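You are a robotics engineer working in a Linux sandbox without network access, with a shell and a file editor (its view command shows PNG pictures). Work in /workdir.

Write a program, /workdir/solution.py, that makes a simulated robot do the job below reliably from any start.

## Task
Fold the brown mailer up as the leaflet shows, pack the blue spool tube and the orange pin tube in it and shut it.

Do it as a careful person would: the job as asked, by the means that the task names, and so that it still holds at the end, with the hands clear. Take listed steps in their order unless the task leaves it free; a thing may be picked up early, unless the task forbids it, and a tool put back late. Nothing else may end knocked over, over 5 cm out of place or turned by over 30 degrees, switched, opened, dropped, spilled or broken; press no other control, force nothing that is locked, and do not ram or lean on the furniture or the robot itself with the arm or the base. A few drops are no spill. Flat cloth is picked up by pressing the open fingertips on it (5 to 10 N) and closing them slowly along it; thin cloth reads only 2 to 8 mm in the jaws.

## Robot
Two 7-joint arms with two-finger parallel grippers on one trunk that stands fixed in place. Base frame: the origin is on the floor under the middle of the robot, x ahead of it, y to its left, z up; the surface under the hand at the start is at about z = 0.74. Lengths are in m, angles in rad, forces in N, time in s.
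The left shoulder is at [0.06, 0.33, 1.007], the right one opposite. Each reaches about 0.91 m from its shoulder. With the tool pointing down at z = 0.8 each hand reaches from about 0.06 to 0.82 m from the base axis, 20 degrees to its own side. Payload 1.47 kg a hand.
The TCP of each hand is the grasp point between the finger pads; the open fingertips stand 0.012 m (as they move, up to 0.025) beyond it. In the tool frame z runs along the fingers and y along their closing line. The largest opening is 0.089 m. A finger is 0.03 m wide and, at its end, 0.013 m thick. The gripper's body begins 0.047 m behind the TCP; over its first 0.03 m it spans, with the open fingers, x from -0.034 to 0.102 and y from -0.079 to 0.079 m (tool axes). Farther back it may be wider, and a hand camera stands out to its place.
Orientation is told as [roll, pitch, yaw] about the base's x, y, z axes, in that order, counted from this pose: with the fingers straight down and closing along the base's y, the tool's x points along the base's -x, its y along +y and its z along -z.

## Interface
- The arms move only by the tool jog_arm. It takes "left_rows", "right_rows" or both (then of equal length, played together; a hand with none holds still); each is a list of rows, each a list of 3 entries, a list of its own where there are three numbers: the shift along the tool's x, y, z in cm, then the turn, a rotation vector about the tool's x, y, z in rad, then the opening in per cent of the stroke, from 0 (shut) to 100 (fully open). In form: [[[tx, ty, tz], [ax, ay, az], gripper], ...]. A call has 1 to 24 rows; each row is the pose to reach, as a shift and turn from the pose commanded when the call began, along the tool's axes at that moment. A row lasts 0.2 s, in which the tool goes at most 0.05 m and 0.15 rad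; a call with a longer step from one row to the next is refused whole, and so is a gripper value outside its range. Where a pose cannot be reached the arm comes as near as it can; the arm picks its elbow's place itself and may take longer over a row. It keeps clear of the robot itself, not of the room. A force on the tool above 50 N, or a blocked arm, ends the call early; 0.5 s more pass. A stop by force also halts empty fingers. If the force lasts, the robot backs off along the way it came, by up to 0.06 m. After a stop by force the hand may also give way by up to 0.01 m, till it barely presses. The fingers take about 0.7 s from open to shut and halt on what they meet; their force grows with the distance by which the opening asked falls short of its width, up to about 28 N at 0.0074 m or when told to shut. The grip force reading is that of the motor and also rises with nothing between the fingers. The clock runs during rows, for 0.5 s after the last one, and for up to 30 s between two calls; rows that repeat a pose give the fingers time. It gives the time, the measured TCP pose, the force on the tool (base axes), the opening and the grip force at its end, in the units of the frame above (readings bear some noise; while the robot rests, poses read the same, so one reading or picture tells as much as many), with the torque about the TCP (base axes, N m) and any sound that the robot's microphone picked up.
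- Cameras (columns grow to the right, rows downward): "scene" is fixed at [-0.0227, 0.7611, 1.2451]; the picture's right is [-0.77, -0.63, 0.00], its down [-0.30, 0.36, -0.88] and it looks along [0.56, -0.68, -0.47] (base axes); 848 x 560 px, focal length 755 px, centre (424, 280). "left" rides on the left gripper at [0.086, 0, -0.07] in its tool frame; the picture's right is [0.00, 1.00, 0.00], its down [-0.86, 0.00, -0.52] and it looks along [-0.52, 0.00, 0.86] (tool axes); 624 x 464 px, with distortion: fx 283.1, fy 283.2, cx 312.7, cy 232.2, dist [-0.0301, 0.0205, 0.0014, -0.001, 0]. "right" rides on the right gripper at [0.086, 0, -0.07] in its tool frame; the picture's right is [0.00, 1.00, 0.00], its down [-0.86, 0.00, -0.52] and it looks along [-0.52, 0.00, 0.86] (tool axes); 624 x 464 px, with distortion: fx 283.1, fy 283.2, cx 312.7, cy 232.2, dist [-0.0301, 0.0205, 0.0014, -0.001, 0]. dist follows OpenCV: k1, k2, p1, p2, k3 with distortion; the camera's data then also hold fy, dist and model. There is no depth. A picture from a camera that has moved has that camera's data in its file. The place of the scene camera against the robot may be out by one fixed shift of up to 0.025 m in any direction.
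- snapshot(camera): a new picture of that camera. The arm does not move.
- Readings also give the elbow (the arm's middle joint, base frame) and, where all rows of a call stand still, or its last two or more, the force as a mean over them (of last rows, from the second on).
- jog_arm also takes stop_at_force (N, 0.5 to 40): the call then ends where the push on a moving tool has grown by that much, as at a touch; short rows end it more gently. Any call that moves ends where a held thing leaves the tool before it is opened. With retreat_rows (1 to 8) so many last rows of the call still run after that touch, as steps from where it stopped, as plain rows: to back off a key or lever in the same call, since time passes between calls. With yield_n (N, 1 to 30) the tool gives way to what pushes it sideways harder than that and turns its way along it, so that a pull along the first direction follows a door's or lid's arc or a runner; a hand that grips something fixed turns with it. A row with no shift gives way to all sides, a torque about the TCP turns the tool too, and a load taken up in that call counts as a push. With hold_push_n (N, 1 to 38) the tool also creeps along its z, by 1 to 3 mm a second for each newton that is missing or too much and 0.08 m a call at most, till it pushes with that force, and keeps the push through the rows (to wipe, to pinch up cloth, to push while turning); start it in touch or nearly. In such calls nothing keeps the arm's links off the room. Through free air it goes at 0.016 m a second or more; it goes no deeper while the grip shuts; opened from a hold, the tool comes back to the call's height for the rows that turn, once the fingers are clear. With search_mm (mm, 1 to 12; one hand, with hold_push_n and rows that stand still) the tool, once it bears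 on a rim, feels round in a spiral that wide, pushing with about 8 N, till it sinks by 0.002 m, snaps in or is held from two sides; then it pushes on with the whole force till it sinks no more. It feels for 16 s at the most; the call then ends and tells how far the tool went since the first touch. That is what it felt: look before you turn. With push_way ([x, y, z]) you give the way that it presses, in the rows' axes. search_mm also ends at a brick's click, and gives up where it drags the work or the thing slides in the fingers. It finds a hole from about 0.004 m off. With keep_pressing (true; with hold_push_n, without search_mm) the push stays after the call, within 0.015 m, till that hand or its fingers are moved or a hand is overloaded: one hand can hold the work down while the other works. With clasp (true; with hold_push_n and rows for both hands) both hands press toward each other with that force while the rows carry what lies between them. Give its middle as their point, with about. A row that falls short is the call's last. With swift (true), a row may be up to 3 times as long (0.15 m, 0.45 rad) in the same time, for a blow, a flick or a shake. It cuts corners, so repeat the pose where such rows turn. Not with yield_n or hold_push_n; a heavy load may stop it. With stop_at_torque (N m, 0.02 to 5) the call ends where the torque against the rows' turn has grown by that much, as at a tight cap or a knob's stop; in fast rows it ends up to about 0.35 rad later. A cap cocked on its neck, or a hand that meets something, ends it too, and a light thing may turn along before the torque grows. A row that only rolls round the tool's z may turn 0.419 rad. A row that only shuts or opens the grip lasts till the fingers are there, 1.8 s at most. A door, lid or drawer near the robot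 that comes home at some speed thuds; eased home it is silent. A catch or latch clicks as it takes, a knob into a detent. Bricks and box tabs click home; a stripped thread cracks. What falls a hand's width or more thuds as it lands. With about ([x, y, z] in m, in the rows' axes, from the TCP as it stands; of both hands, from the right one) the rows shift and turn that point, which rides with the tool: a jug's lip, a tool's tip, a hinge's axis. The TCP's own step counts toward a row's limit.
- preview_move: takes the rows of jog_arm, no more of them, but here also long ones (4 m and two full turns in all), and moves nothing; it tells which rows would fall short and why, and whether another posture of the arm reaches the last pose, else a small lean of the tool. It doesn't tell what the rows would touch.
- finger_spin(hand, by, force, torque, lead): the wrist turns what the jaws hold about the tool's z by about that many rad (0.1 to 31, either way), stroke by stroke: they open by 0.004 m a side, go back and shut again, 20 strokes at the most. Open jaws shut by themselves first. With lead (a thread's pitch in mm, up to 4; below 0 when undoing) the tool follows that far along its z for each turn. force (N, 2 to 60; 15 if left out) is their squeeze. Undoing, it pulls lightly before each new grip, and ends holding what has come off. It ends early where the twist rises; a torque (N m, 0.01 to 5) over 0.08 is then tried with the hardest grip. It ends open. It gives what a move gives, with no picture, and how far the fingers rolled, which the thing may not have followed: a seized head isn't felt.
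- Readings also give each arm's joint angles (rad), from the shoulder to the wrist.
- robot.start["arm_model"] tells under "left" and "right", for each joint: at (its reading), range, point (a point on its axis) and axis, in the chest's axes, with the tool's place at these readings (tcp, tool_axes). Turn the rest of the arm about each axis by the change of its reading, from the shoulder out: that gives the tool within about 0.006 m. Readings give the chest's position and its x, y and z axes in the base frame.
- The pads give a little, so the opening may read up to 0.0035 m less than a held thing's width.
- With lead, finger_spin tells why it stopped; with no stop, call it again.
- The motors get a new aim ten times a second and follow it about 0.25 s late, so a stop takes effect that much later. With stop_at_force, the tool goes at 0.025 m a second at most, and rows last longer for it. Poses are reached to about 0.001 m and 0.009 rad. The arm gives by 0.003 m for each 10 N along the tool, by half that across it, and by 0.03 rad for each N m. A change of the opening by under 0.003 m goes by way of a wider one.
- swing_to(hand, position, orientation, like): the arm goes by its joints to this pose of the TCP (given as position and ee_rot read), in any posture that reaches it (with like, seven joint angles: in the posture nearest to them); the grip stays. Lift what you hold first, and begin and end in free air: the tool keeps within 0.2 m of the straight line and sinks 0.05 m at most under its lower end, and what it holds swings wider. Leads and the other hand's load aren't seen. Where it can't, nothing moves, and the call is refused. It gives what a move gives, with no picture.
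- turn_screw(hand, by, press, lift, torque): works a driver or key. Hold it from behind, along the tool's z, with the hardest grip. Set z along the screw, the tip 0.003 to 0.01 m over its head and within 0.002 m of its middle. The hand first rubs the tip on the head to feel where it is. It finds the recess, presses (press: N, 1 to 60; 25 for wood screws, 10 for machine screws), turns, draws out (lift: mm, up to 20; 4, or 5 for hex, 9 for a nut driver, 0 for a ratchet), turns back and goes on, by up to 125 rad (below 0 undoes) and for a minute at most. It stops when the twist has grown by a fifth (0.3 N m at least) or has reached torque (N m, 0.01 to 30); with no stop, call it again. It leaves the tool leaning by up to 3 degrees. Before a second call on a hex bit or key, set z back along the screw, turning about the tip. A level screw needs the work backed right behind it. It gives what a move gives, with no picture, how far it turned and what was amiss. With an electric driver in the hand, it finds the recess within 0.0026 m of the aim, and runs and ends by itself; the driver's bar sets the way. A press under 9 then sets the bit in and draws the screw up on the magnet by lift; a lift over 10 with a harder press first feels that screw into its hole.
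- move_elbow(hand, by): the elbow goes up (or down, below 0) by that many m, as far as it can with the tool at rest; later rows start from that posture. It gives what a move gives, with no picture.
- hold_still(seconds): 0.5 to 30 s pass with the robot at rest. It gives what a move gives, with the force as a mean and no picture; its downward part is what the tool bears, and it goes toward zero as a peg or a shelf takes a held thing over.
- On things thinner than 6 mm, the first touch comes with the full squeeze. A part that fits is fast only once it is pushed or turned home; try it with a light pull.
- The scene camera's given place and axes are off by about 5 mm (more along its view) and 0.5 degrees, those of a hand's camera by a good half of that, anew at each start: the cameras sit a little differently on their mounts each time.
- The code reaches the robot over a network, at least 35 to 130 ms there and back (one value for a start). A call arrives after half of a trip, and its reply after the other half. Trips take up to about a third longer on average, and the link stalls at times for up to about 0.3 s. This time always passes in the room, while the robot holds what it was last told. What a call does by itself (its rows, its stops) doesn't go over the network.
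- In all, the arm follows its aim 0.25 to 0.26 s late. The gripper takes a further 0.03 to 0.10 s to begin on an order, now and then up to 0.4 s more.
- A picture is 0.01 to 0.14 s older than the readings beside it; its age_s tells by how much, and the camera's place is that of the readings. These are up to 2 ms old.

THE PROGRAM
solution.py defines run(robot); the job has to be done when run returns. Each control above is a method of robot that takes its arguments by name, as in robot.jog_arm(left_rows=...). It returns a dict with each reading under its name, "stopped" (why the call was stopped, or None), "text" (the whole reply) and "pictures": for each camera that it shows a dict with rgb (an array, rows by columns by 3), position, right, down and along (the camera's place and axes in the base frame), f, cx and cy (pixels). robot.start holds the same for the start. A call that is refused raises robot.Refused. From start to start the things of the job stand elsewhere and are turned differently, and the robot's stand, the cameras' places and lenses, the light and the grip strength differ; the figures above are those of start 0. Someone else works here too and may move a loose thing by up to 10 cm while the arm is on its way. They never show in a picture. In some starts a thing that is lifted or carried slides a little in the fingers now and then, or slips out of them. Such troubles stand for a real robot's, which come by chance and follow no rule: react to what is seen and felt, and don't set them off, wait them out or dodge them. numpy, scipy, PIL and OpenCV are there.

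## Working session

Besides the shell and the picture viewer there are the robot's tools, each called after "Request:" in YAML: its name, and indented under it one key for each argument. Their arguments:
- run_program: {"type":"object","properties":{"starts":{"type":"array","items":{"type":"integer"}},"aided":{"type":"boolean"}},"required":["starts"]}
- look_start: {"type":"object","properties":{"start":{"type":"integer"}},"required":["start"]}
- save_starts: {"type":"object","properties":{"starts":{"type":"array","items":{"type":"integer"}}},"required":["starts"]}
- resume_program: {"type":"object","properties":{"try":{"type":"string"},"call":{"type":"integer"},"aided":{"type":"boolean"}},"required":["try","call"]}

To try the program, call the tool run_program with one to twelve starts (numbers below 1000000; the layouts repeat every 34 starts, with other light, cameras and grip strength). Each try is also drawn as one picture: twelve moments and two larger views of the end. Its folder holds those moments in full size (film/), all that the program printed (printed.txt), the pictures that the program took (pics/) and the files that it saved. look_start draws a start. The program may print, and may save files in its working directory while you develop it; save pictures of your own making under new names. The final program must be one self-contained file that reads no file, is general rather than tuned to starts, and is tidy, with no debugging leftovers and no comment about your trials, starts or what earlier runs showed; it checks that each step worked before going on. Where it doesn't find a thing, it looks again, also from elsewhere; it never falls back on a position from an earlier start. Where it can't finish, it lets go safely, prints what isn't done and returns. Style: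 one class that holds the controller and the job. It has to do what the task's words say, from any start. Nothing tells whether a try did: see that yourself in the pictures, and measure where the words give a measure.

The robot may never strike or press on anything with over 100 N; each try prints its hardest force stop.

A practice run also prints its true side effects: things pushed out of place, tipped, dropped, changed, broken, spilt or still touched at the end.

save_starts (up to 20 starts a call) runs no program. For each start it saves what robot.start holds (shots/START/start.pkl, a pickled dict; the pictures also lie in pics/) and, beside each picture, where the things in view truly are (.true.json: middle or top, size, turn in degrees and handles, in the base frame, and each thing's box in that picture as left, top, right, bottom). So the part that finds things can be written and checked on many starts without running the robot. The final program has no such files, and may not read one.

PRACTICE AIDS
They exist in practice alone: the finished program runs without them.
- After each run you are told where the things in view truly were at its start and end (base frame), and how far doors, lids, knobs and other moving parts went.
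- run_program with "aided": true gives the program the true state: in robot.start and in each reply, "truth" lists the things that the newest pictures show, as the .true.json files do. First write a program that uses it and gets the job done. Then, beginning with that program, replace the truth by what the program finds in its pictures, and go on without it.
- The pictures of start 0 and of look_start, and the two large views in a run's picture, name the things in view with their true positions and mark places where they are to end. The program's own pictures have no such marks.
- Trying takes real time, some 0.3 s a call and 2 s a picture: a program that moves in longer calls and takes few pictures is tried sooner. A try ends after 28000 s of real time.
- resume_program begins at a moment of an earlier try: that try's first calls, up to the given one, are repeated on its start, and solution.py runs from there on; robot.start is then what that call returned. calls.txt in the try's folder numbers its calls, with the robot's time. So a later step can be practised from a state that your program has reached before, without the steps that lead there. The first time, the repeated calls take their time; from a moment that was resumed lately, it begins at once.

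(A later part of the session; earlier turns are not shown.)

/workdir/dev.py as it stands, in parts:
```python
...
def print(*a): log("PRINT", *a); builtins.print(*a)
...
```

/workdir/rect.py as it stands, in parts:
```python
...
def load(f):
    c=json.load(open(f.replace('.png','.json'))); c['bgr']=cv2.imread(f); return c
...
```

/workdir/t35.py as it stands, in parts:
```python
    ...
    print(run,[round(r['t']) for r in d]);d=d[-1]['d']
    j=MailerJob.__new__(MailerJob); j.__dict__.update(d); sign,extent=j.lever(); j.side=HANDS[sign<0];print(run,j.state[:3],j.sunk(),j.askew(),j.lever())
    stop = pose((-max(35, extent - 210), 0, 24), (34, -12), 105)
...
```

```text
truly, parts that move: brown mailer left front ear turns from 90 (shut) to 0 (open) degrees: -0 at the start, -5.5 to 161 on the way, 89.4 at the end; brown mailer left inner wall turns from 90 (shut) to 0 (open) degrees: -0 at the start, -0 to 109.8 on the way, 88.2 at the end; brown mailer left wall top turns from 90 (shut) to 0 (open) degrees: -0 at the start, -0 to 94.6 on the way, 91.1 at the end; brown mailer left outer wall turns from 90 (shut) to 0 (open) degrees: -0 at the start, -0 to 90.4 on the way, 89.5 at the end; brown mailer right front ear turns from 90 (shut) to 0 (open) degrees: -0 at the start, -5.5 to 160.9 on the way, 89.6 at the end; brown mailer front wall turns from 90 (shut) to 0 (open) degrees: 0 at the start, 0 to 137.4 on the way, 89.1 at the end; brown mailer left back ear turns from 90 (shut) to 0 (open) degrees: 0 at the start, -28.4 to 148 on the way, 89.5 at the end; brown mailer right inner wall turns from 90 (shut) to 0 (open) degrees: -0 at the start, -0 to 110 on the way, 87.3 at the end
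The mailer is folded, packed and shut.

start 211: the program ran to its end; ended at 789 s after 390 calls; force stops 0; side effects: none; picture: runs/070_start211/film.png
truly, at the start (base frame, m): brown mailer middle [0.572, -0.056, 0.741], turned -115.0 degrees; blue spool tube middle [0.535, 0.307, 0.753], turned 25.0 degrees; brown mailer inside top [0.576, -0.058, 0.743], turned -115.0 degrees; orange pin tube middle [0.474, -0.337, 0.753], turned 138.0 degrees; brown mailer right inner wall middle [0.495, -0.222, 0.741], turned to -0.0 degrees (shut 90.0, open 0.0); brown mailer right wall top middle [0.509, -0.193, 0.741], turned to -0.0 degrees (shut 90.0, open 0.0); brown mailer right back ear middle [0.599, -0.187, 0.741], turned to 0.0 degrees (shut 90.0, open 0.0); brown mailer right outer wall middle [0.523, -0.164, 0.741], turned to -0.0 degrees (shut 90.0, open 0.0); brown mailer left front ear middle [0.545, 0.074, 0.741], turned to -0.0 degrees (shut 90.0, open 0.0); brown mailer right lid wing middle [0.677, -0.213, 0.741], turned to 0.0 degrees (shut 90.0, open 0.0); brown mailer front wall middle [0.499, -0.023, 0.741], turned to 0.0 degrees (shut 90.0, open 0.0); brown mailer right front ear middle [0.455, -0.121, 0.741], turned to -0.0 degrees (shut 90.0, open 0.0); brown mailer left outer wall middle [0.621, 0.051, 0.741], turned to -0.0 degrees (shut 90.0, open 0.0); brown mailer left wall top middle [0.635, 0.081, 0.741], turned to -0.0 degrees (shut 90.0, open 0.0); brown mailer left inner wall middle [0.649, 0.11, 0.741], turned to -0.0 degrees (shut 90.0, open 0.0); brown mailer back wall middle [0.646, -0.09, 0.741], turned to -0.0 degrees (shut 90.0, open 0.0)
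truly, at the end (base frame, m): brown mailer middle [0.497, 0.022, 0.741], turned -89.0 degrees; brown mailer right wall top middle [0.499, -0.064, 0.8], turned to 93.1 degrees (shut 90.0, open 0.0); brown mailer left wall top middle [0.496, 0.107, 0.8], turned to 91.4 degrees (shut 90.0, open 0.0); brown mailer right lid wing middle [0.5, -0.055, 0.777], turned to 91.2 degrees (shut 90.0, open 0.0); brown mailer right outer wall middle [0.499, -0.067, 0.771], turned to 89.5 degrees (shut 90.0, open 0.0); brown mailer left outer wall middle [0.496, 0.11, 0.771], turned to 89.5 degrees (shut 90.0, open 0.0); brown mailer right inner wall middle [0.499, -0.06, 0.771], turned to 86.2 degrees (shut 90.0, open 0.0); brown mailer left inner wall middle [0.496, 0.103, 0.772], turned to 87.9 degrees (shut 90.0, open 0.0); brown mailer lid middle [0.498, 0.022, 0.798], turned to 91.4 degrees (shut 90.0, open 0.0); brown mailer back wall middle [0.548, 0.022, 0.771], turned to 91.3 degrees (shut 90.0, open 0.0); brown mailer front wall middle [0.445, 0.021, 0.771], turned to 89.1 degrees (shut 90.0, open 0.0); brown mailer tuck flap middle [0.448, 0.021, 0.77], turned to 88.2 degrees (shut 90.0, open 0.0)
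truly, parts that move: brown mailer right inner wall turns from 90 (shut) to 0 (open) degrees: -0 at the start, -0 to 108.7 on the way, 86.2 at the end; brown mailer right wall top turns from 90 (shut) to 0 (open) degrees: -0 at the start, -0.4 to 99.3 on the way, 93.1 at the end; brown mailer right back ear turns from 90 (shut) to 0 (open) degrees: 0 at the start, -34.1 to 158.1 on the way, 89.4 at the end; brown mailer right outer wall turns from 90 (shut) to 0 (open) degrees: -0 at the start, -0.1 to 90.4 on the way, 89.5 at the end; brown mailer left front ear turns from 90 (shut) to 0 (open) degrees: -0 at the start, -3.1 to 160.3 on the way, 89.4 at the end; brown mailer right lid wing turns from 90 (shut) to 0 (open) degrees: 0 at the start, 0 to 156.4 on the way, 91.2 at the end; brown mailer front wall turns from 90 (shut) to 0 (open) degrees: 0 at the start, -0.2 to 136.1 on the way, 89.1 at the end; brown mailer right front ear turns from 90 (shut) to 0 (open) degrees: -0 at the start, -3.1 to 161.3 on the way, 89.5 at the end
The mailer is folded, packed and shut.

start 212: the program ran to its end; ended at 792 s after 423 calls; force stops 0; side effects: none; picture: runs/070_start212/film.png
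truly, at the start (base frame, m): brown mailer middle [0.561, -0.095, 0.741], turned 25.0 degrees; blue spool tube middle [0.448, 0.246, 0.753], turned -50.0 degrees; brown mailer inside top [0.559, -0.091, 0.743], turned 25.0 degrees; orange pin tube middle [0.449, -0.422, 0.753], turned 174.0 degrees; brown mailer lid middle [0.494, 0.051, 0.741], turned to -0.0 degrees (shut 90.0, open 0.0); brown mailer tuck flap middle [0.462, 0.12, 0.741], turned to -0.0 degrees (shut 90.0, open 0.0); brown mailer left lid wing middle [0.404, 0.01, 0.741], turned to 0.0 degrees (shut 90.0, open 0.0); brown mailer back wall middle [0.527, -0.021, 0.741], turned to -0.0 degrees (shut 90.0, open 0.0); brown mailer right lid wing middle [0.583, 0.093, 0.741], turned to 0.0 degrees (shut 90.0, open 0.0); brown mailer left back ear middle [0.43, -0.067, 0.741], turned to 0.0 degrees (shut 90.0, open 0.0); brown mailer right back ear middle [0.625, 0.023, 0.741], turned to 0.0 degrees (shut 90.0, open 0.0); brown mailer left inner wall middle [0.395, -0.171, 0.741], turned to -0.0 degrees (shut 90.0, open 0.0); brown mailer left wall top middle [0.424, -0.158, 0.741], turned to -0.0 degrees (shut 90.0, open 0.0); brown mailer left outer wall middle [0.454, -0.144, 0.741], turned to -0.0 degrees (shut 90.0, open 0.0); brown mailer left front ear middle [0.497, -0.212, 0.741], turned to -0.0 degrees (shut 90.0, open 0.0); brown mailer right outer wall middle [0.668, -0.045, 0.741], turned to -0.0 degrees (shut 90.0, open 0.0)
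truly, at the end (base frame, m): brown mailer middle [0.491, 0.023, 0.741], turned -89.0 degrees; brown mailer left wall top middle [0.49, 0.108, 0.8], turned to 92.7 degrees (shut 90.0, open 0.0); brown mailer right wall top middle [0.492, -0.063, 0.8], turned to 91.4 degrees (shut 90.0, open 0.0); brown mailer right lid wing middle [0.493, -0.054, 0.777], turned to 91.8 degrees (shut 90.0, open 0.0); brown mailer left outer wall middle [0.49, 0.111, 0.771], turned to 89.5 degrees (shut 90.0, open 0.0); brown mailer right outer wall middle [0.492, -0.066, 0.771], turned to 89.5 degrees (shut 90.0, open 0.0); brown mailer right inner wall middle [0.492, -0.059, 0.772], turned to 87.9 degrees (shut 90.0, open 0.0); brown mailer left inner wall middle [0.49, 0.104, 0.771], turned to 86.6 degrees (shut 90.0, open 0.0); brown mailer lid middle [0.491, 0.023, 0.798], turned to 91.4 degrees (shut 90.0, open 0.0); brown mailer back wall middle [0.542, 0.023, 0.771], turned to 91.3 degrees (shut 90.0, open 0.0); brown mailer front wall middle [0.439, 0.022, 0.771], turned to 89.1 degrees (shut 90.0, open 0.0); brown mailer tuck flap middle [0.442, 0.022, 0.77], turned to 88.2 degrees (shut 90.0, open 0.0); leaflet middle [0.883, -0.086, 0.873], turned -81.0 degrees
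truly, parts that move: brown mailer lid turns from 90 (shut) to 0 (open) degrees: -0 at the start, -0.1 to 91.4 on the way, 91.4 at the end; brown mailer tuck flap turns from 90 (shut) to 0 (open) degrees: -0 at the start, -0.3 to 111.5 on the way, 88.2 at the end; brown mailer left lid wing turns from 90 (shut) to 0 (open) degrees: 0 at the start, 0 to 155.4 on the way, 90.6 at the end; brown mailer back wall turns from 90 (shut) to 0 (open) degrees: -0 at the start, -0 to 149.4 on the way, 91.3 at the end; brown mailer right lid wing turns from 90 (shut) to 0 (open) degrees: 0 at the start, -3.1 to 158 on the way, 91.8 at the end; brown mailer left back ear turns from 90 (shut) to 0 (open) degrees: 0 at the start, -32.4 to 149.8 on the way, 89.5 at the end; brown mailer right back ear turns from 90 (shut) to 0 (open) degrees: 0 at the start, -32.4 to 157.6 on the way, 89.5 at the end; brown mailer left inner wall turns from 90 (shut) to 0 (open) degrees: -0 at the start, -0 to 110.3 on the way, 86.6 at the end
The mailer is folded, packed and shut.

start 213: the program ran to its end; ended at 758 s after 383 calls; force stops 0; side effects: none; picture: runs/070_start213/film.png
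truly, at the start (base frame, m): brown mailer middle [0.602, -0.084, 0.741], turned -53.0 degrees; blue spool tube middle [0.602, 0.279, 0.753], turned 77.0 degrees; brown mailer inside top [0.605, -0.082, 0.743], turned -53.0 degrees; orange pin tube middle [0.768, -0.426, 0.753], turned 138.0 degrees; brown mailer left inner wall middle [0.491, 0.061, 0.741], turned to -0.0 degrees (shut 90.0, open 0.0); brown mailer left wall top middle [0.511, 0.036, 0.741], turned to -0.0 degrees (shut 90.0, open 0.0); brown mailer left front ear middle [0.473, -0.047, 0.741], turned to -0.0 degrees (shut 90.0, open 0.0); brown mailer left outer wall middle [0.53, 0.01, 0.741], turned to -0.0 degrees (shut 90.0, open 0.0); brown mailer left back ear middle [0.6, 0.049, 0.741], turned to 0.0 degrees (shut 90.0, open 0.0); brown mailer front wall middle [0.537, -0.133, 0.741], turned to 0.0 degrees (shut 90.0, open 0.0); brown mailer left lid wing middle [0.67, 0.091, 0.741], turned to 0.0 degrees (shut 90.0, open 0.0); brown mailer back wall middle [0.666, -0.036, 0.741], turned to -0.0 degrees (shut 90.0, open 0.0)
truly, at the end (base frame, m): brown mailer middle [0.547, 0.021, 0.741], turned -90.0 degrees; brown mailer left wall top middle [0.547, 0.107, 0.8], turned to 91.3 degrees (shut 90.0, open 0.0); brown mailer right wall top middle [0.547, -0.064, 0.8], turned to 92.4 degrees (shut 90.0, open 0.0); brown mailer right lid wing middle [0.548, -0.055, 0.777], turned to 92.1 degrees (shut 90.0, open 0.0); brown mailer left outer wall middle [0.547, 0.11, 0.771], turned to 89.5 degrees (shut 90.0, open 0.0); brown mailer right outer wall middle [0.547, -0.067, 0.771], turned to 89.5 degrees (shut 90.0, open 0.0); brown mailer left inner wall middle [0.547, 0.103, 0.772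], turned to 88.0 degrees (shut 90.0, open 0.0); brown mailer right inner wall middle [0.547, -0.06, 0.771], turned to 86.9 degrees (shut 90.0, open 0.0); brown mailer lid middle [0.547, 0.021, 0.798], turned to 91.4 degrees (shut 90.0, open 0.0); brown mailer back wall middle [0.598, 0.021, 0.771], turned to 91.3 degrees (shut 90.0, open 0.0); brown mailer front wall middle [0.495, 0.021, 0.771], turned to 89.0 degrees (shut 90.0, open 0.0)
truly, parts that move: brown mailer left inner wall turns from 90 (shut) to 0 (open) degrees: -0 at the start, -0 to 109.3 on the way, 88 at the end; brown mailer left wall top turns from 90 (shut) to 0 (open) degrees: -0 at the start, -0 to 95.5 on the way, 91.3 at the end; brown mailer left front ear turns from 90 (shut) to 0 (open) degrees: -0 at the start, -2.4 to 162.5 on the way, 89.4 at the end; brown mailer left outer wall turns from 90 (shut) to 0 (open) degrees: -0 at the start, -0.1 to 90.4 on the way, 89.5 at the end; brown mailer left back ear turns from 90 (shut) to 0 (open) degrees: 0 at the start, -31.3 to 145.5 on the way, 89.5 at the end; brown mailer front wall turns from 90 (shut) to 0 (open) degrees: 0 at the start, 0 to 135.7 on the way, 89 at the end; brown mailer left lid wing turns from 90 (shut) to 0 (open) degrees: 0 at the start, 0 to 157.1 on the way, 91.9 at the end; brown mailer back wall turns from 90 (shut) to 0 (open) degrees: -0 at the start, -0 to 149.2 on the way, 91.3 at the end
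The mailer is folded, packed and shut.

start 214: the program ran to its end; ended at 777 s after 390 calls; force stops 0; side effects: none; picture: runs/070_start214/film.png
truly, at the start (base frame, m): brown mailer middle [0.656, 0.181, 0.741], turned 157.0 degrees; blue spool tube middle [0.612, 0.512, 0.753], turned 26.0 degrees; brown mailer inside top [0.654, 0.177, 0.743], turned 157.0 degrees; orange pin tube middle [0.542, -0.298, 0.753], turned -39.0 degrees; brown mailer right inner wall middle [0.487, 0.252, 0.741], turned to -0.0 degrees (shut 90.0, open 0.0); brown mailer right wall top middle [0.517, 0.239, 0.741], turned to -0.0 degrees (shut 90.0, open 0.0); brown mailer right front ear middle [0.588, 0.296, 0.741], turned to -0.0 degrees (shut 90.0, open 0.0); brown mailer right outer wall middle [0.547, 0.227, 0.741], turned to -0.0 degrees (shut 90.0, open 0.0); brown mailer right back ear middle [0.526, 0.149, 0.741], turned to 0.0 degrees (shut 90.0, open 0.0); brown mailer right lid wing middle [0.503, 0.071, 0.741], turned to 0.0 degrees (shut 90.0, open 0.0); brown mailer tuck flap middle [0.564, -0.037, 0.741], turned to -0.0 degrees (shut 90.0, open 0.0); brown mailer front wall middle [0.687, 0.255, 0.741], turned to 0.0 degrees (shut 90.0, open 0.0); brown mailer lid middle [0.594, 0.033, 0.741], turned to -0.0 degrees (shut 90.0, open 0.0); brown mailer back wall middle [0.624, 0.106, 0.741], turned to -0.0 degrees (shut 90.0, open 0.0); brown mailer left lid wing middle [0.684, -0.005, 0.741], turned to 0.0 degrees (shut 90.0, open 0.0)
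truly, at the end (base frame, m): brown mailer middle [0.548, 0.023, 0.741], turned -89.0 degrees; brown mailer right wall top middle [0.55, -0.062, 0.8], turned to 89.2 degrees (shut 90.0, open 0.0); brown mailer left wall top middle [0.546, 0.108, 0.8], turned to 92.2 degrees (shut 90.0, open 0.0); brown mailer right lid wing middle [0.551, -0.053, 0.777], turned to 90.7 degrees (shut 90.0, open 0.0); brown mailer right outer wall middle [0.55, -0.065, 0.771], turned to 89.5 degrees (shut 90.0, open 0.0); brown mailer left outer wall middle [0.546, 0.112, 0.771], turned to 89.5 degrees (shut 90.0, open 0.0); brown mailer right inner wall middle [0.55, -0.058, 0.772], turned to 90.1 degrees (shut 90.0, open 0.0); brown mailer left inner wall middle [0.546, 0.105, 0.771], turned to 87.1 degrees (shut 90.0, open 0.0); brown mailer lid middle [0.548, 0.023, 0.798], turned to 91.3 degrees (shut 90.0, open 0.0); brown mailer back wall middle [0.599, 0.025, 0.771], turned to 91.3 degrees (shut 90.0, open 0.0); brown mailer front wall middle [0.496, 0.022, 0.771], turned to 87.9 degrees (shut 90.0, open 0.0)
truly, parts that move: brown mailer right inner wall turns from 90 (shut) to 0 (open) degrees: -0 at the start, -0 to 109.9 on the way, 90.1 at the end; brown mailer right wall top turns from 90 (shut) to 0 (open) degrees: -0 at the start, -0.3 to 98.3 on the way, 89.2 at the end; brown mailer right front ear turns from 90 (shut) to 0 (open) degrees: -0 at the start, -5.4 to 157.6 on the way, 89.5 at the end; brown mailer right outer wall turns from 90 (shut) to 0 (open) degrees: -0 at the start, -0.2 to 90.4 on the way, 89.5 at the end; brown mailer right back ear turns from 90 (shut) to 0 (open) degrees: 0 at the start, -35.3 to 157.2 on the way, 89.4 at the end; brown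 mailer right lid wing turns from 90 (shut) to 0 (open) degrees: 0 at the start, 0 to 155.8 on the way, 90.7 at the end; brown mailer tuck flap turns from 90 (shut) to 0 (open) degrees: -0 at the start, -0 to 113.9 on the way, 88.2 at the end; brown mailer front wall turns from 90 (shut) to 0 (open) degrees: 0 at the start, -0.2 to 137.3 on the way, 87.9 at the end
The mailer is folded, packed and shut.

start 215: the program ran to its end; ended at 849 s after 473 calls; force stops 0; side effects: none; picture: runs/070_start215/film.png
truly, at the start (base frame, m): brown mailer middle [0.57, -0.183, 0.741], turned -107.0 degrees; blue spool tube middle [0.511, 0.041, 0.753], turned 95.0 degrees; brown mailer inside top [0.574, -0.184, 0.743], turned -107.0 degrees; orange pin tube middle [0.619, -0.406, 0.753], turned 29.0 degrees; brown mailer right inner wall middle [0.516, -0.357, 0.741], turned to -0.0 degrees (shut 90.0, open 0.0); brown mailer right wall top middle [0.526, -0.327, 0.741], turned to -0.0 degrees (shut 90.0, open 0.0); brown mailer right outer wall middle [0.535, -0.295, 0.741], turned to -0.0 degrees (shut 90.0, open 0.0); brown mailer right front ear middle [0.462, -0.262, 0.741], turned to -0.0 degrees (shut 90.0, open 0.0); brown mailer left front ear middle [0.526, -0.056, 0.741], turned to -0.0 degrees (shut 90.0, open 0.0); brown mailer right back ear middle [0.614, -0.309, 0.741], turned to 0.0 degrees (shut 90.0, open 0.0); brown mailer left inner wall middle [0.624, -0.008, 0.741], turned to -0.0 degrees (shut 90.0, open 0.0); brown mailer left wall top middle [0.615, -0.038, 0.741], turned to -0.0 degrees (shut 90.0, open 0.0); brown mailer left outer wall middle [0.605, -0.07, 0.741], turned to -0.0 degrees (shut 90.0, open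 0.0); brown mailer front wall middle [0.493, -0.159, 0.741], turned to 0.0 degrees (shut 90.0, open 0.0); brown mailer right lid wing middle [0.695, -0.324, 0.741], turned to 0.0 degrees (shut 90.0, open 0.0); brown mailer left back ear middle [0.678, -0.103, 0.741], turned to 0.0 degrees (shut 90.0, open 0.0)
truly, at the end (base frame, m): brown mailer middle [0.502, 0.022, 0.741], turned -89.0 degrees; brown mailer right wall top middle [0.504, -0.063, 0.8], turned to 91.2 degrees (shut 90.0, open 0.0); brown mailer left wall top middle [0.501, 0.108, 0.8], turned to 92.6 degrees (shut 90.0, open 0.0); brown mailer right lid wing middle [0.505, -0.053, 0.777], turned to 93.3 degrees (shut 90.0, open 0.0); brown mailer right outer wall middle [0.504, -0.066, 0.771], turned to 89.5 degrees (shut 90.0, open 0.0); brown mailer left lid wing middle [0.502, 0.098, 0.777], turned to 92.3 degrees (shut 90.0, open 0.0); brown mailer left outer wall middle [0.501, 0.111, 0.771], turned to 89.5 degrees (shut 90.0, open 0.0); brown mailer right inner wall middle [0.504, -0.059, 0.772], turned to 88.1 degrees (shut 90.0, open 0.0); brown mailer left inner wall middle [0.501, 0.104, 0.771], turned to 86.7 degrees (shut 90.0, open 0.0); brown mailer lid middle [0.503, 0.022, 0.798], turned to 91.4 degrees (shut 90.0, open 0.0); brown mailer back wall middle [0.553, 0.023, 0.771], turned to 91.3 degrees (shut 90.0, open 0.0); brown mailer front wall middle [0.45, 0.021, 0.771], turned to 88.9 degrees (shut 90.0, open 0.0); brown mailer tuck flap middle [0.453, 0.021, 0.77], turned to 88.2 degrees (shut 90.0, open 0.0)
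truly, parts that move: brown mailer right inner wall turns from 90 (shut) to 0 (open) degrees: -0 at the start, -0 to 109.9 on the way, 88.1 at the end; brown mailer right wall top turns from 90 (shut) to 0 (open) degrees: -0 at the start, -0.3 to 98.8 on the way, 91.2 at the end; brown mailer right outer wall turns from 90 (shut) to 0 (open) degrees: -0 at the start, -0 to 90.4 on the way, 89.5 at the end; brown mailer right front ear turns from 90 (shut) to 0 (open) degrees: -0 at the start, -4.8 to 157.6 on the way, 89.4 at the end; brown mailer left front ear turns from 90 (shut) to 0 (open) degrees: -0 at the start, -4.8 to 156.9 on the way, 89.4 at the end; brown mailer right back ear turns from 90 (shut) to 0 (open) degrees: 0 at the start, -35.1 to 163.4 on the way, 89.5 at the end; brown mailer left inner wall turns from 90 (shut) to 0 (open) degrees: -0 at the start, -0 to 108.8 on the way, 86.7 at the end; brown mailer left wall top turns from 90 (shut) to 0 (open) degrees: -0 at the start, -0.2 to 99.4 on the way, 92.6 at the end
The mailer is folded, packed and shut.

start 216: the program ran to its end; ended at 780 s after 401 calls; force stops 0; side effects: none; picture: runs/070_start216/film.png
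truly, at the start (base frame, m): brown mailer middle [0.595, -0.025, 0.741], turned -135.0 degrees; blue spool tube middle [0.417, 0.175, 0.753], turned 112.0 degrees; brown mailer inside top [0.598, -0.028, 0.743], turned -135.0 degrees; orange pin tube middle [0.519, -0.293, 0.753], turned -111.0 degrees; brown mailer front wall middle [0.538, 0.032, 0.741], turned to 0.0 degrees (shut 90.0, open 0.0); brown mailer right inner wall middle [0.465, -0.154, 0.741], turned to -0.0 degrees (shut 90.0, open 0.0); brown mailer right front ear middle [0.463, -0.044, 0.741], turned to -0.0 degrees (shut 90.0, open 0.0); brown mailer right wall top middle [0.488, -0.131, 0.741], turned to -0.0 degrees (shut 90.0, open 0.0); brown mailer left front ear middle [0.615, 0.107, 0.741], turned to -0.0 degrees (shut 90.0, open 0.0); brown mailer right outer wall middle [0.511, -0.108, 0.741], turned to -0.0 degrees (shut 90.0, open 0.0); brown mailer right back ear middle [0.575, -0.157, 0.741], turned to 0.0 degrees (shut 90.0, open 0.0); brown mailer left outer wall middle [0.679, 0.058, 0.741], turned to -0.0 degrees (shut 90.0, open 0.0); brown mailer right lid wing middle [0.638, -0.208, 0.741], turned to 0.0 degrees (shut 90.0, open 0.0); brown mailer left wall top middle [0.702, 0.081, 0.741], turned to -0.0 degrees (shut 90.0, open 0.0); brown mailer left inner wall middle [0.725, 0.104, 0.741], turned to -0.0 degrees (shut 90.0, open 0.0); brown mailer back wall middle [0.652, -0.083, 0.741], turned to -0.0 degrees (shut 90.0, open 0.0)
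truly, at the end (base frame, m): brown mailer middle [0.496, 0.023, 0.741], turned -88.0 degrees; brown mailer right wall top middle [0.498, -0.063, 0.8], turned to 93.0 degrees (shut 90.0, open 0.0); brown mailer left wall top middle [0.493, 0.108, 0.8], turned to 92.9 degrees (shut 90.0, open 0.0); brown mailer right lid wing middle [0.499, -0.054, 0.777], turned to 90.7 degrees (shut 90.0, open 0.0); brown mailer right outer wall middle [0.498, -0.066, 0.771], turned to 89.5 degrees (shut 90.0, open 0.0); brown mailer left lid wing middle [0.495, 0.098, 0.777], turned to 92.9 degrees (shut 90.0, open 0.0); brown mailer left outer wall middle [0.493, 0.111, 0.771], turned to 89.5 degrees (shut 90.0, open 0.0); brown mailer right inner wall middle [0.498, -0.059, 0.771], turned to 86.3 degrees (shut 90.0, open 0.0); brown mailer left inner wall middle [0.494, 0.104, 0.771], turned to 86.4 degrees (shut 90.0, open 0.0); brown mailer lid middle [0.496, 0.023, 0.798], turned to 91.3 degrees (shut 90.0, open 0.0); brown mailer front wall middle [0.444, 0.021, 0.771], turned to 88.6 degrees (shut 90.0, open 0.0); brown mailer back wall middle [0.547, 0.024, 0.771], turned to 91.3 degrees (shut 90.0, open 0.0)
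truly, parts that move: brown mailer front wall turns from 90 (shut) to 0 (open) degrees: 0 at the start, -0.1 to 137.7 on the way, 88.6 at the end; brown mailer right inner wall turns from 90 (shut) to 0 (open) degrees: -0 at the start, -0 to 110.5 on the way, 86.3 at the end; brown mailer right front ear turns from 90 (shut) to 0 (open) degrees: -0 at the start, -6 to 157.3 on the way, 89.5 at the end; brown mailer right wall top turns from 90 (shut) to 0 (open) degrees: -0 at the start, -0.4 to 99.2 on the way, 93 at the end; brown mailer left front ear turns from 90 (shut) to 0 (open) degrees: -0 at the start, -6 to 157.8 on the way, 89.4 at the end; brown mailer right outer wall turns from 90 (shut) to 0 (open) degrees: -0 at the start, -0.1 to 90.4 on the way, 89.5 at the end; brown mailer right back ear turns from 90 (shut) to 0 (open) degrees: 0 at the start, -33.1 to 160.2 on the way, 89.6 at the end; brown mailer left outer wall turns from 90 (shut) to 0 (open) degrees: -0 at the start, -0 to 90.4 on the way, 89.5 at the end
The mailer is folded, packed and shut.
```

```bash
cd /workdir; for r in runs/070_*; do echo "== $r: $(grep '^>' $r/log.txt | awk '{printf "%s ", $2}' | sed 's/MailerJob.//g' | tr ' ' '\n' | uniq -c | awk '{printf "%s%s ", $2, ($1>1?"x"$1:"")}')"; grep -E "SETBACK|FAILED|REFUSED|CRASH|thud|NONE" $r/log.txt | sed -f f.sed | cut -c1-170; done
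```

```text
== runs/070_start205: parkx2 lay_outx2 crease_back fold_front fold_back hold_front crease_back_ear press_back_ear square_back fold_front_ear lift_side roll_side hold_front crease_back_ear press_back_ear fold_front_ear lift_side roll_side packx2 hold_front fold_wing hold_front crease_flap fold_wing close_lid 
== runs/070_start206: parkx2 lay_outx2 crease_back fold_front fold_back hold_front crease_back_ear press_back_ear square_back fold_front_ear lift_side roll_side hold_front crease_back_ear press_back_ear fold_front_ear lift_side roll_side packx2 hold_front fold_wing hold_front crease_flap fold_wing close_lid 
== runs/070_start207: parkx2 lay_outx3 crease_back fold_front fold_back hold_front crease_back_ear press_back_ear square_back fold_front_ear lift_side square_back roll_side hold_front crease_back_ear press_back_ear fold_front_ear lift_side roll_side packx2 hold_front fold_wing hold_front crease_flap fold_wing close_lid 
== runs/070_start208: park lay_outx4 crease_back fold_front fold_back hold_front crease_back_ear press_back_ear square_backx2 fold_front_ear lift_side square_backx2 roll_side hold_front crease_back_ear press_back_ear square_back fold_front_ear lift_side roll_side packx2 hold_front fold_wing hold_front crease_flap fold_wing close_lid 
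== runs/070_start209: park lay_outx4 crease_back fold_front fold_back hold_front crease_back_ear press_back_ear square_back fold_front_ear lift_side square_back roll_side hold_front crease_back_ear press_back_ear fold_front_ear lift_side roll_side packx2 hold_front fold_wing hold_front crease_flap fold_wing close_lid 
== runs/070_start210: parkx2 lay_outx2 crease_back fold_front fold_back hold_front crease_back_ear press_back_ear square_back fold_front_ear lift_side roll_side hold_front crease_back_ear press_back_ear square_back fold_front_ear lift_side roll_side packx2 hold_front fold_wing hold_front crease_flap fold_wing close_lid 
== runs/070_start211: parkx2 lay_outx3 crease_back fold_front fold_back hold_front crease_back_ear press_back_ear square_back fold_front_ear lift_side square_back roll_side hold_front crease_back_ear press_back_ear fold_front_ear lift_side roll_side packx2 hold_front fold_wing hold_front crease_flap fold_wing close_lid 
== runs/070_start212: park lay_outx5 crease_back fold_front fold_back hold_front crease_back_ear press_back_ear square_backx2 fold_front_ear lift_side square_backx2 roll_side hold_front crease_back_ear press_back_ear square_back fold_front_ear lift_side roll_side packx2 hold_front fold_wing hold_front crease_flap fold_wing close_lid 
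== runs/070_start213: parkx2 lay_outx2 crease_back fold_front fold_back hold_front crease_back_ear press_back_ear square_back fold_front_ear lift_side roll_side hold_front crease_back_ear press_back_ear square_back fold_front_ear lift_side roll_side packx2 hold_front fold_wing hold_front crease_flap fold_wing close_lid 
== runs/070_start214: park lay_outx5 crease_back fold_front fold_back hold_front crease_back_ear press_back_ear square_back fold_front_ear lift_side roll_side hold_front crease_back_ear press_back_ear fold_front_ear lift_side roll_side packx2 hold_front fold_wing hold_front crease_flap fold_wing close_lid 
== runs/070_start215: parkx2 lay_outx3 crease_back fold_front fold_back hold_front crease_back_ear press_back_ear square_back fold_front_ear lift_side square_back roll_side hold_front crease_back_ear press_back_ear fold_front_ear lift_side roll_side packx5 hold_front fold_wing hold_front crease_flap fold_wing close_lid 
  SETBACK stopped (left hand): LEFT
  SETBACK stopped (left hand): LEFT
  SETBACK the tube slipped out
== runs/070_start216: parkx2 lay_outx4 crease_back fold_front fold_back hold_front crease_back_ear press_back_ear square_back fold_front_ear lift_side roll_side hold_front crease_back_ear press_back_ear fold_front_ear lift_side roll_side packx2 hold_front fold_wing hold_front crease_flap fold_wing close_lid 
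```

View /workdir/runs/070_start215/film.png

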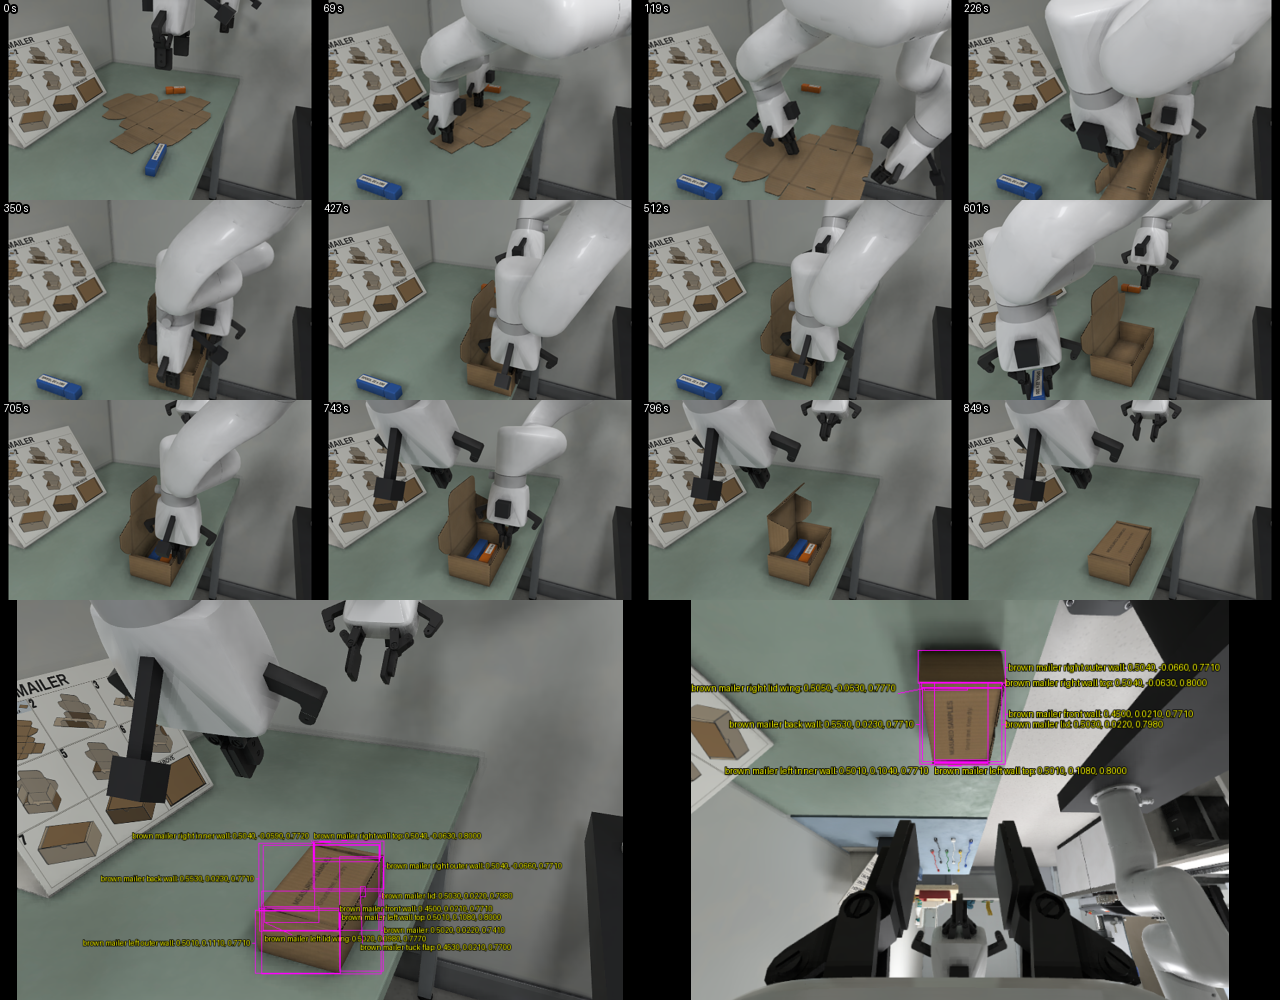

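```bash
cd /workdir && ls runs/067_start*/pics | head -60; ls runs | grep -E "^06[3-9]"; cat mont.py; ls shots/0 shots/0/pics; python3 - <<'E'
import json,glob
for s in (0,14,22,29):
    for f in glob.glob(f'shots/{s}/**/*.true.json',recursive=True):
        d=json.load(open(f)); d=d if isinstance(d,list) else d.get('things',d)
        for x in d:
            if x['name'] in('leaflet','brown mailer','brown mailer tuck flap'): print(s,f.split('/')[-1],{k:v for k,v in x.items() if k!='box'})
E
```

```text
runs/067_start0/pics:
000_left.json
000_left.png
000_right.json
000_right.png
000_scene.json
000_scene.png
005_left.json
005_left.png
006_right.json
006_right.png
007_scene.json
007_scene.png
011_left.json
011_left.png
012_right.json
012_right.png
014_scene.json
014_scene.png
018_left.json
018_left.png
020_left.json
020_left.png
032_left.json
032_left.png
036_right.json
036_right.png
038_right.json
038_right.png
051_right.json
051_right.png
055_left.json
055_left.png
056_right.json
056_right.png
057_scene.json
057_scene.png
061_left.json
061_left.png
062_right.json
062_right.png
063_scene.json
063_scene.png
068_left.json
068_left.png
069_scene.json
069_scene.png
082_left.json
082_left.png
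083_right.json
083_right.png
084_scene.json
084_scene.png
088_left.json
088_left.png
089_right.json
089_right.png
090_scene.json
090_scene.png
095_left.json
063_start0
063_start14
063_start22
063_start34
063_start56
064_start0
064_start14
064_start22
064_start48
065_start0
065_start14
065_start22
065_start34
066_start0
066_start14
066_start22
067_start0
067_start14
067_start22
068_start0
068_start14
068_start22
069_start0
069_start14
069_start22
import sys,cv2,numpy as np
# mont.py cols scale [crop x0,y0,x1,y1|-] files...
cols=int(sys.argv[1]);sc=float(sys.argv[2]);crop=sys.argv[3];fs=sys.argv[4:]
ims=[]
for f in fs:
    a=cv2.imread(f)
    if crop!='-' and a.shape[1]>700:
        x0,y0,x1,y1=map(int,crop.split(','));a=a[y0:y1,x0:x1]
    a=cv2.resize(a,None,fx=sc,fy=sc,interpolation=cv2.INTER_CUBIC if sc>1 else cv2.INTER_AREA)
    a=(255*(a/255.)**0.7).astype('u1')
    cv2.putText(a,f.split('/')[-1][:-4],(3,14),0,0.5,(0,255,255),1);ims.append(a)
h=max(a.shape[0] for a in ims);w=max(a.shape[1] for a in ims)
out=np.zeros((h*((len(ims)+cols-1)//cols),w*cols,3),'u1')
for i,a in enumerate(ims): out[i//cols*h:i//cols*h+a.shape[0],i%cols*w:i%cols*w+a.shape[1]]=a
cv2.imwrite('/workdir/view/m.png',out)
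shots/0:
pics
start.pkl

shots/0/pics:
000_left.json
000_left.png
000_left.true.json
000_right.json
000_right.png
000_right.true.json
000_scene.json
000_scene.png
000_scene.true.json
0 000_scene.true.json {'name': 'brown mailer', 'centre': [0.44, 0.126, 0.742], 'size': [0.176, 0.103, 0.003], 'yaw': -102.0, 'tilt': 0, 'foot_top_z': [0.74, 0.744]}
0 000_right.true.json {'name': 'brown mailer', 'centre': [0.44, 0.126, 0.742], 'size': [0.176, 0.103, 0.003], 'yaw': -102.0, 'tilt': 0, 'foot_top_z': [0.74, 0.744]}
0 000_left.true.json {'name': 'brown mailer', 'centre': [0.44, 0.126, 0.742], 'size': [0.176, 0.103, 0.003], 'yaw': -102.0, 'tilt': 0, 'foot_top_z': [0.74, 0.744]}
14 000_scene.true.json {'name': 'brown mailer', 'centre': [0.492, -0.027, 0.742], 'size': [0.176, 0.103, 0.003], 'yaw': -88.0, 'tilt': 1, 'foot_top_z': [0.74, 0.745]}
14 000_right.true.json {'name': 'brown mailer', 'centre': [0.492, -0.027, 0.742], 'size': [0.176, 0.103, 0.003], 'yaw': -88.0, 'tilt': 1, 'foot_top_z': [0.74, 0.745]}
14 000_left.true.json {'name': 'brown mailer', 'centre': [0.492, -0.027, 0.742], 'size': [0.176, 0.103, 0.003], 'yaw': -88.0, 'tilt': 1, 'foot_top_z': [0.74, 0.745]}
22 000_scene.true.json {'name': 'brown mailer', 'centre': [0.474, 0.183, 0.742], 'size': [0.176, 0.103, 0.003], 'yaw': -119.0, 'tilt': 1, 'foot_top_z': [0.74, 0.745]}
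22 000_scene.true.json {'name': 'brown mailer tuck flap', 'centre': [0.68, 0.069, 0.744], 'handles': [[0.696, 0.06, 0.744]], 'moves': 'turns', 'axis': [-0.49, -0.87, -0.01], 'pivot': [0.657, 0.081, 0.743], 'now': 1.7, 'shut_open': [90.0, 0.0]}
22 000_scene.true.json {'name': 'leaflet', 'centre': [0.782, 0.045, 0.873], 'size': [0.42, 0.193, 0.265], 'yaw': -101.0, 'tilt': 0, 'foot_top_z': [0.74, 1.005]}
22 000_right.true.json {'name': 'brown mailer', 'centre': [0.474, 0.183, 0.742], 'size': [0.176, 0.103, 0.003], 'yaw': -119.0, 'tilt': 1, 'foot_top_z': [0.74, 0.745]}
22 000_right.true.json {'name': 'brown mailer tuck flap', 'centre': [0.68, 0.069, 0.744], 'handles': [[0.696, 0.06, 0.744]], 'moves': 'turns', 'axis': [-0.49, -0.87, -0.01], 'pivot': [0.657, 0.081, 0.743], 'now': 1.7, 'shut_open': [90.0, 0.0]}
22 000_right.true.json {'name': 'leaflet', 'centre': [0.782, 0.045, 0.873], 'size': [0.42, 0.193, 0.265], 'yaw': -101.0, 'tilt': 0, 'foot_top_z': [0.74, 1.005]}
22 000_left.true.json {'name': 'brown mailer', 'centre': [0.474, 0.183, 0.742], 'size': [0.176, 0.103, 0.003], 'yaw': -119.0, 'tilt': 1, 'foot_top_z': [0.74, 0.745]}
22 000_left.true.json {'name': 'brown mailer tuck flap', 'centre': [0.68, 0.069, 0.744], 'handles': [[0.696, 0.06, 0.744]], 'moves': 'turns', 'axis': [-0.49, -0.87, -0.01], 'pivot': [0.657, 0.081, 0.743], 'now': 1.7, 'shut_open': [90.0, 0.0]}
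22 000_left.true.json {'name': 'leaflet', 'centre': [0.782, 0.045, 0.873], 'size': [0.42, 0.193, 0.265], 'yaw': -101.0, 'tilt': 0, 'foot_top_z': [0.74, 1.005]}
29 000_scene.true.json {'name': 'brown mailer', 'centre': [0.626, 0.236, 0.742], 'size': [0.176, 0.103, 0.003], 'yaw': -102.0, 'tilt': 0, 'foot_top_z': [0.74, 0.743]}
29 000_right.true.json {'name': 'brown mailer', 'centre': [0.626, 0.236, 0.742], 'size': [0.176, 0.103, 0.003], 'yaw': -102.0, 'tilt': 0, 'foot_top_z': [0.74, 0.743]}
29 000_left.true.json {'name': 'brown mailer', 'centre': [0.626, 0.236, 0.742], 'size': [0.176, 0.103, 0.003], 'yaw': -102.0, 'tilt': 0, 'foot_top_z': [0.74, 0.743]}
```

```bash
cd /workdir && python3 - <<'E'
import cv2,numpy as np,glob,json
ims=[]
for r,n in (('067_start0','007_scene'),('067_start0','068_left'),('067_start14','000_scene'),('067_start22','000_scene')):
    a=cv2.imread(f'runs/{r}/pics/{n}.png'); a=(255*(a/255.)**0.7).astype('u1')
    if a.shape[1]>700: a=a[40:440,0:540]
    a=cv2.resize(a,(702,520),interpolation=cv2.INTER_CUBIC); ims.append(a)
cv2.imwrite('view/m.png',np.vstack([np.hstack(ims[:2]),np.hstack(ims[2:])]))
E
```

```text
(no output)
```

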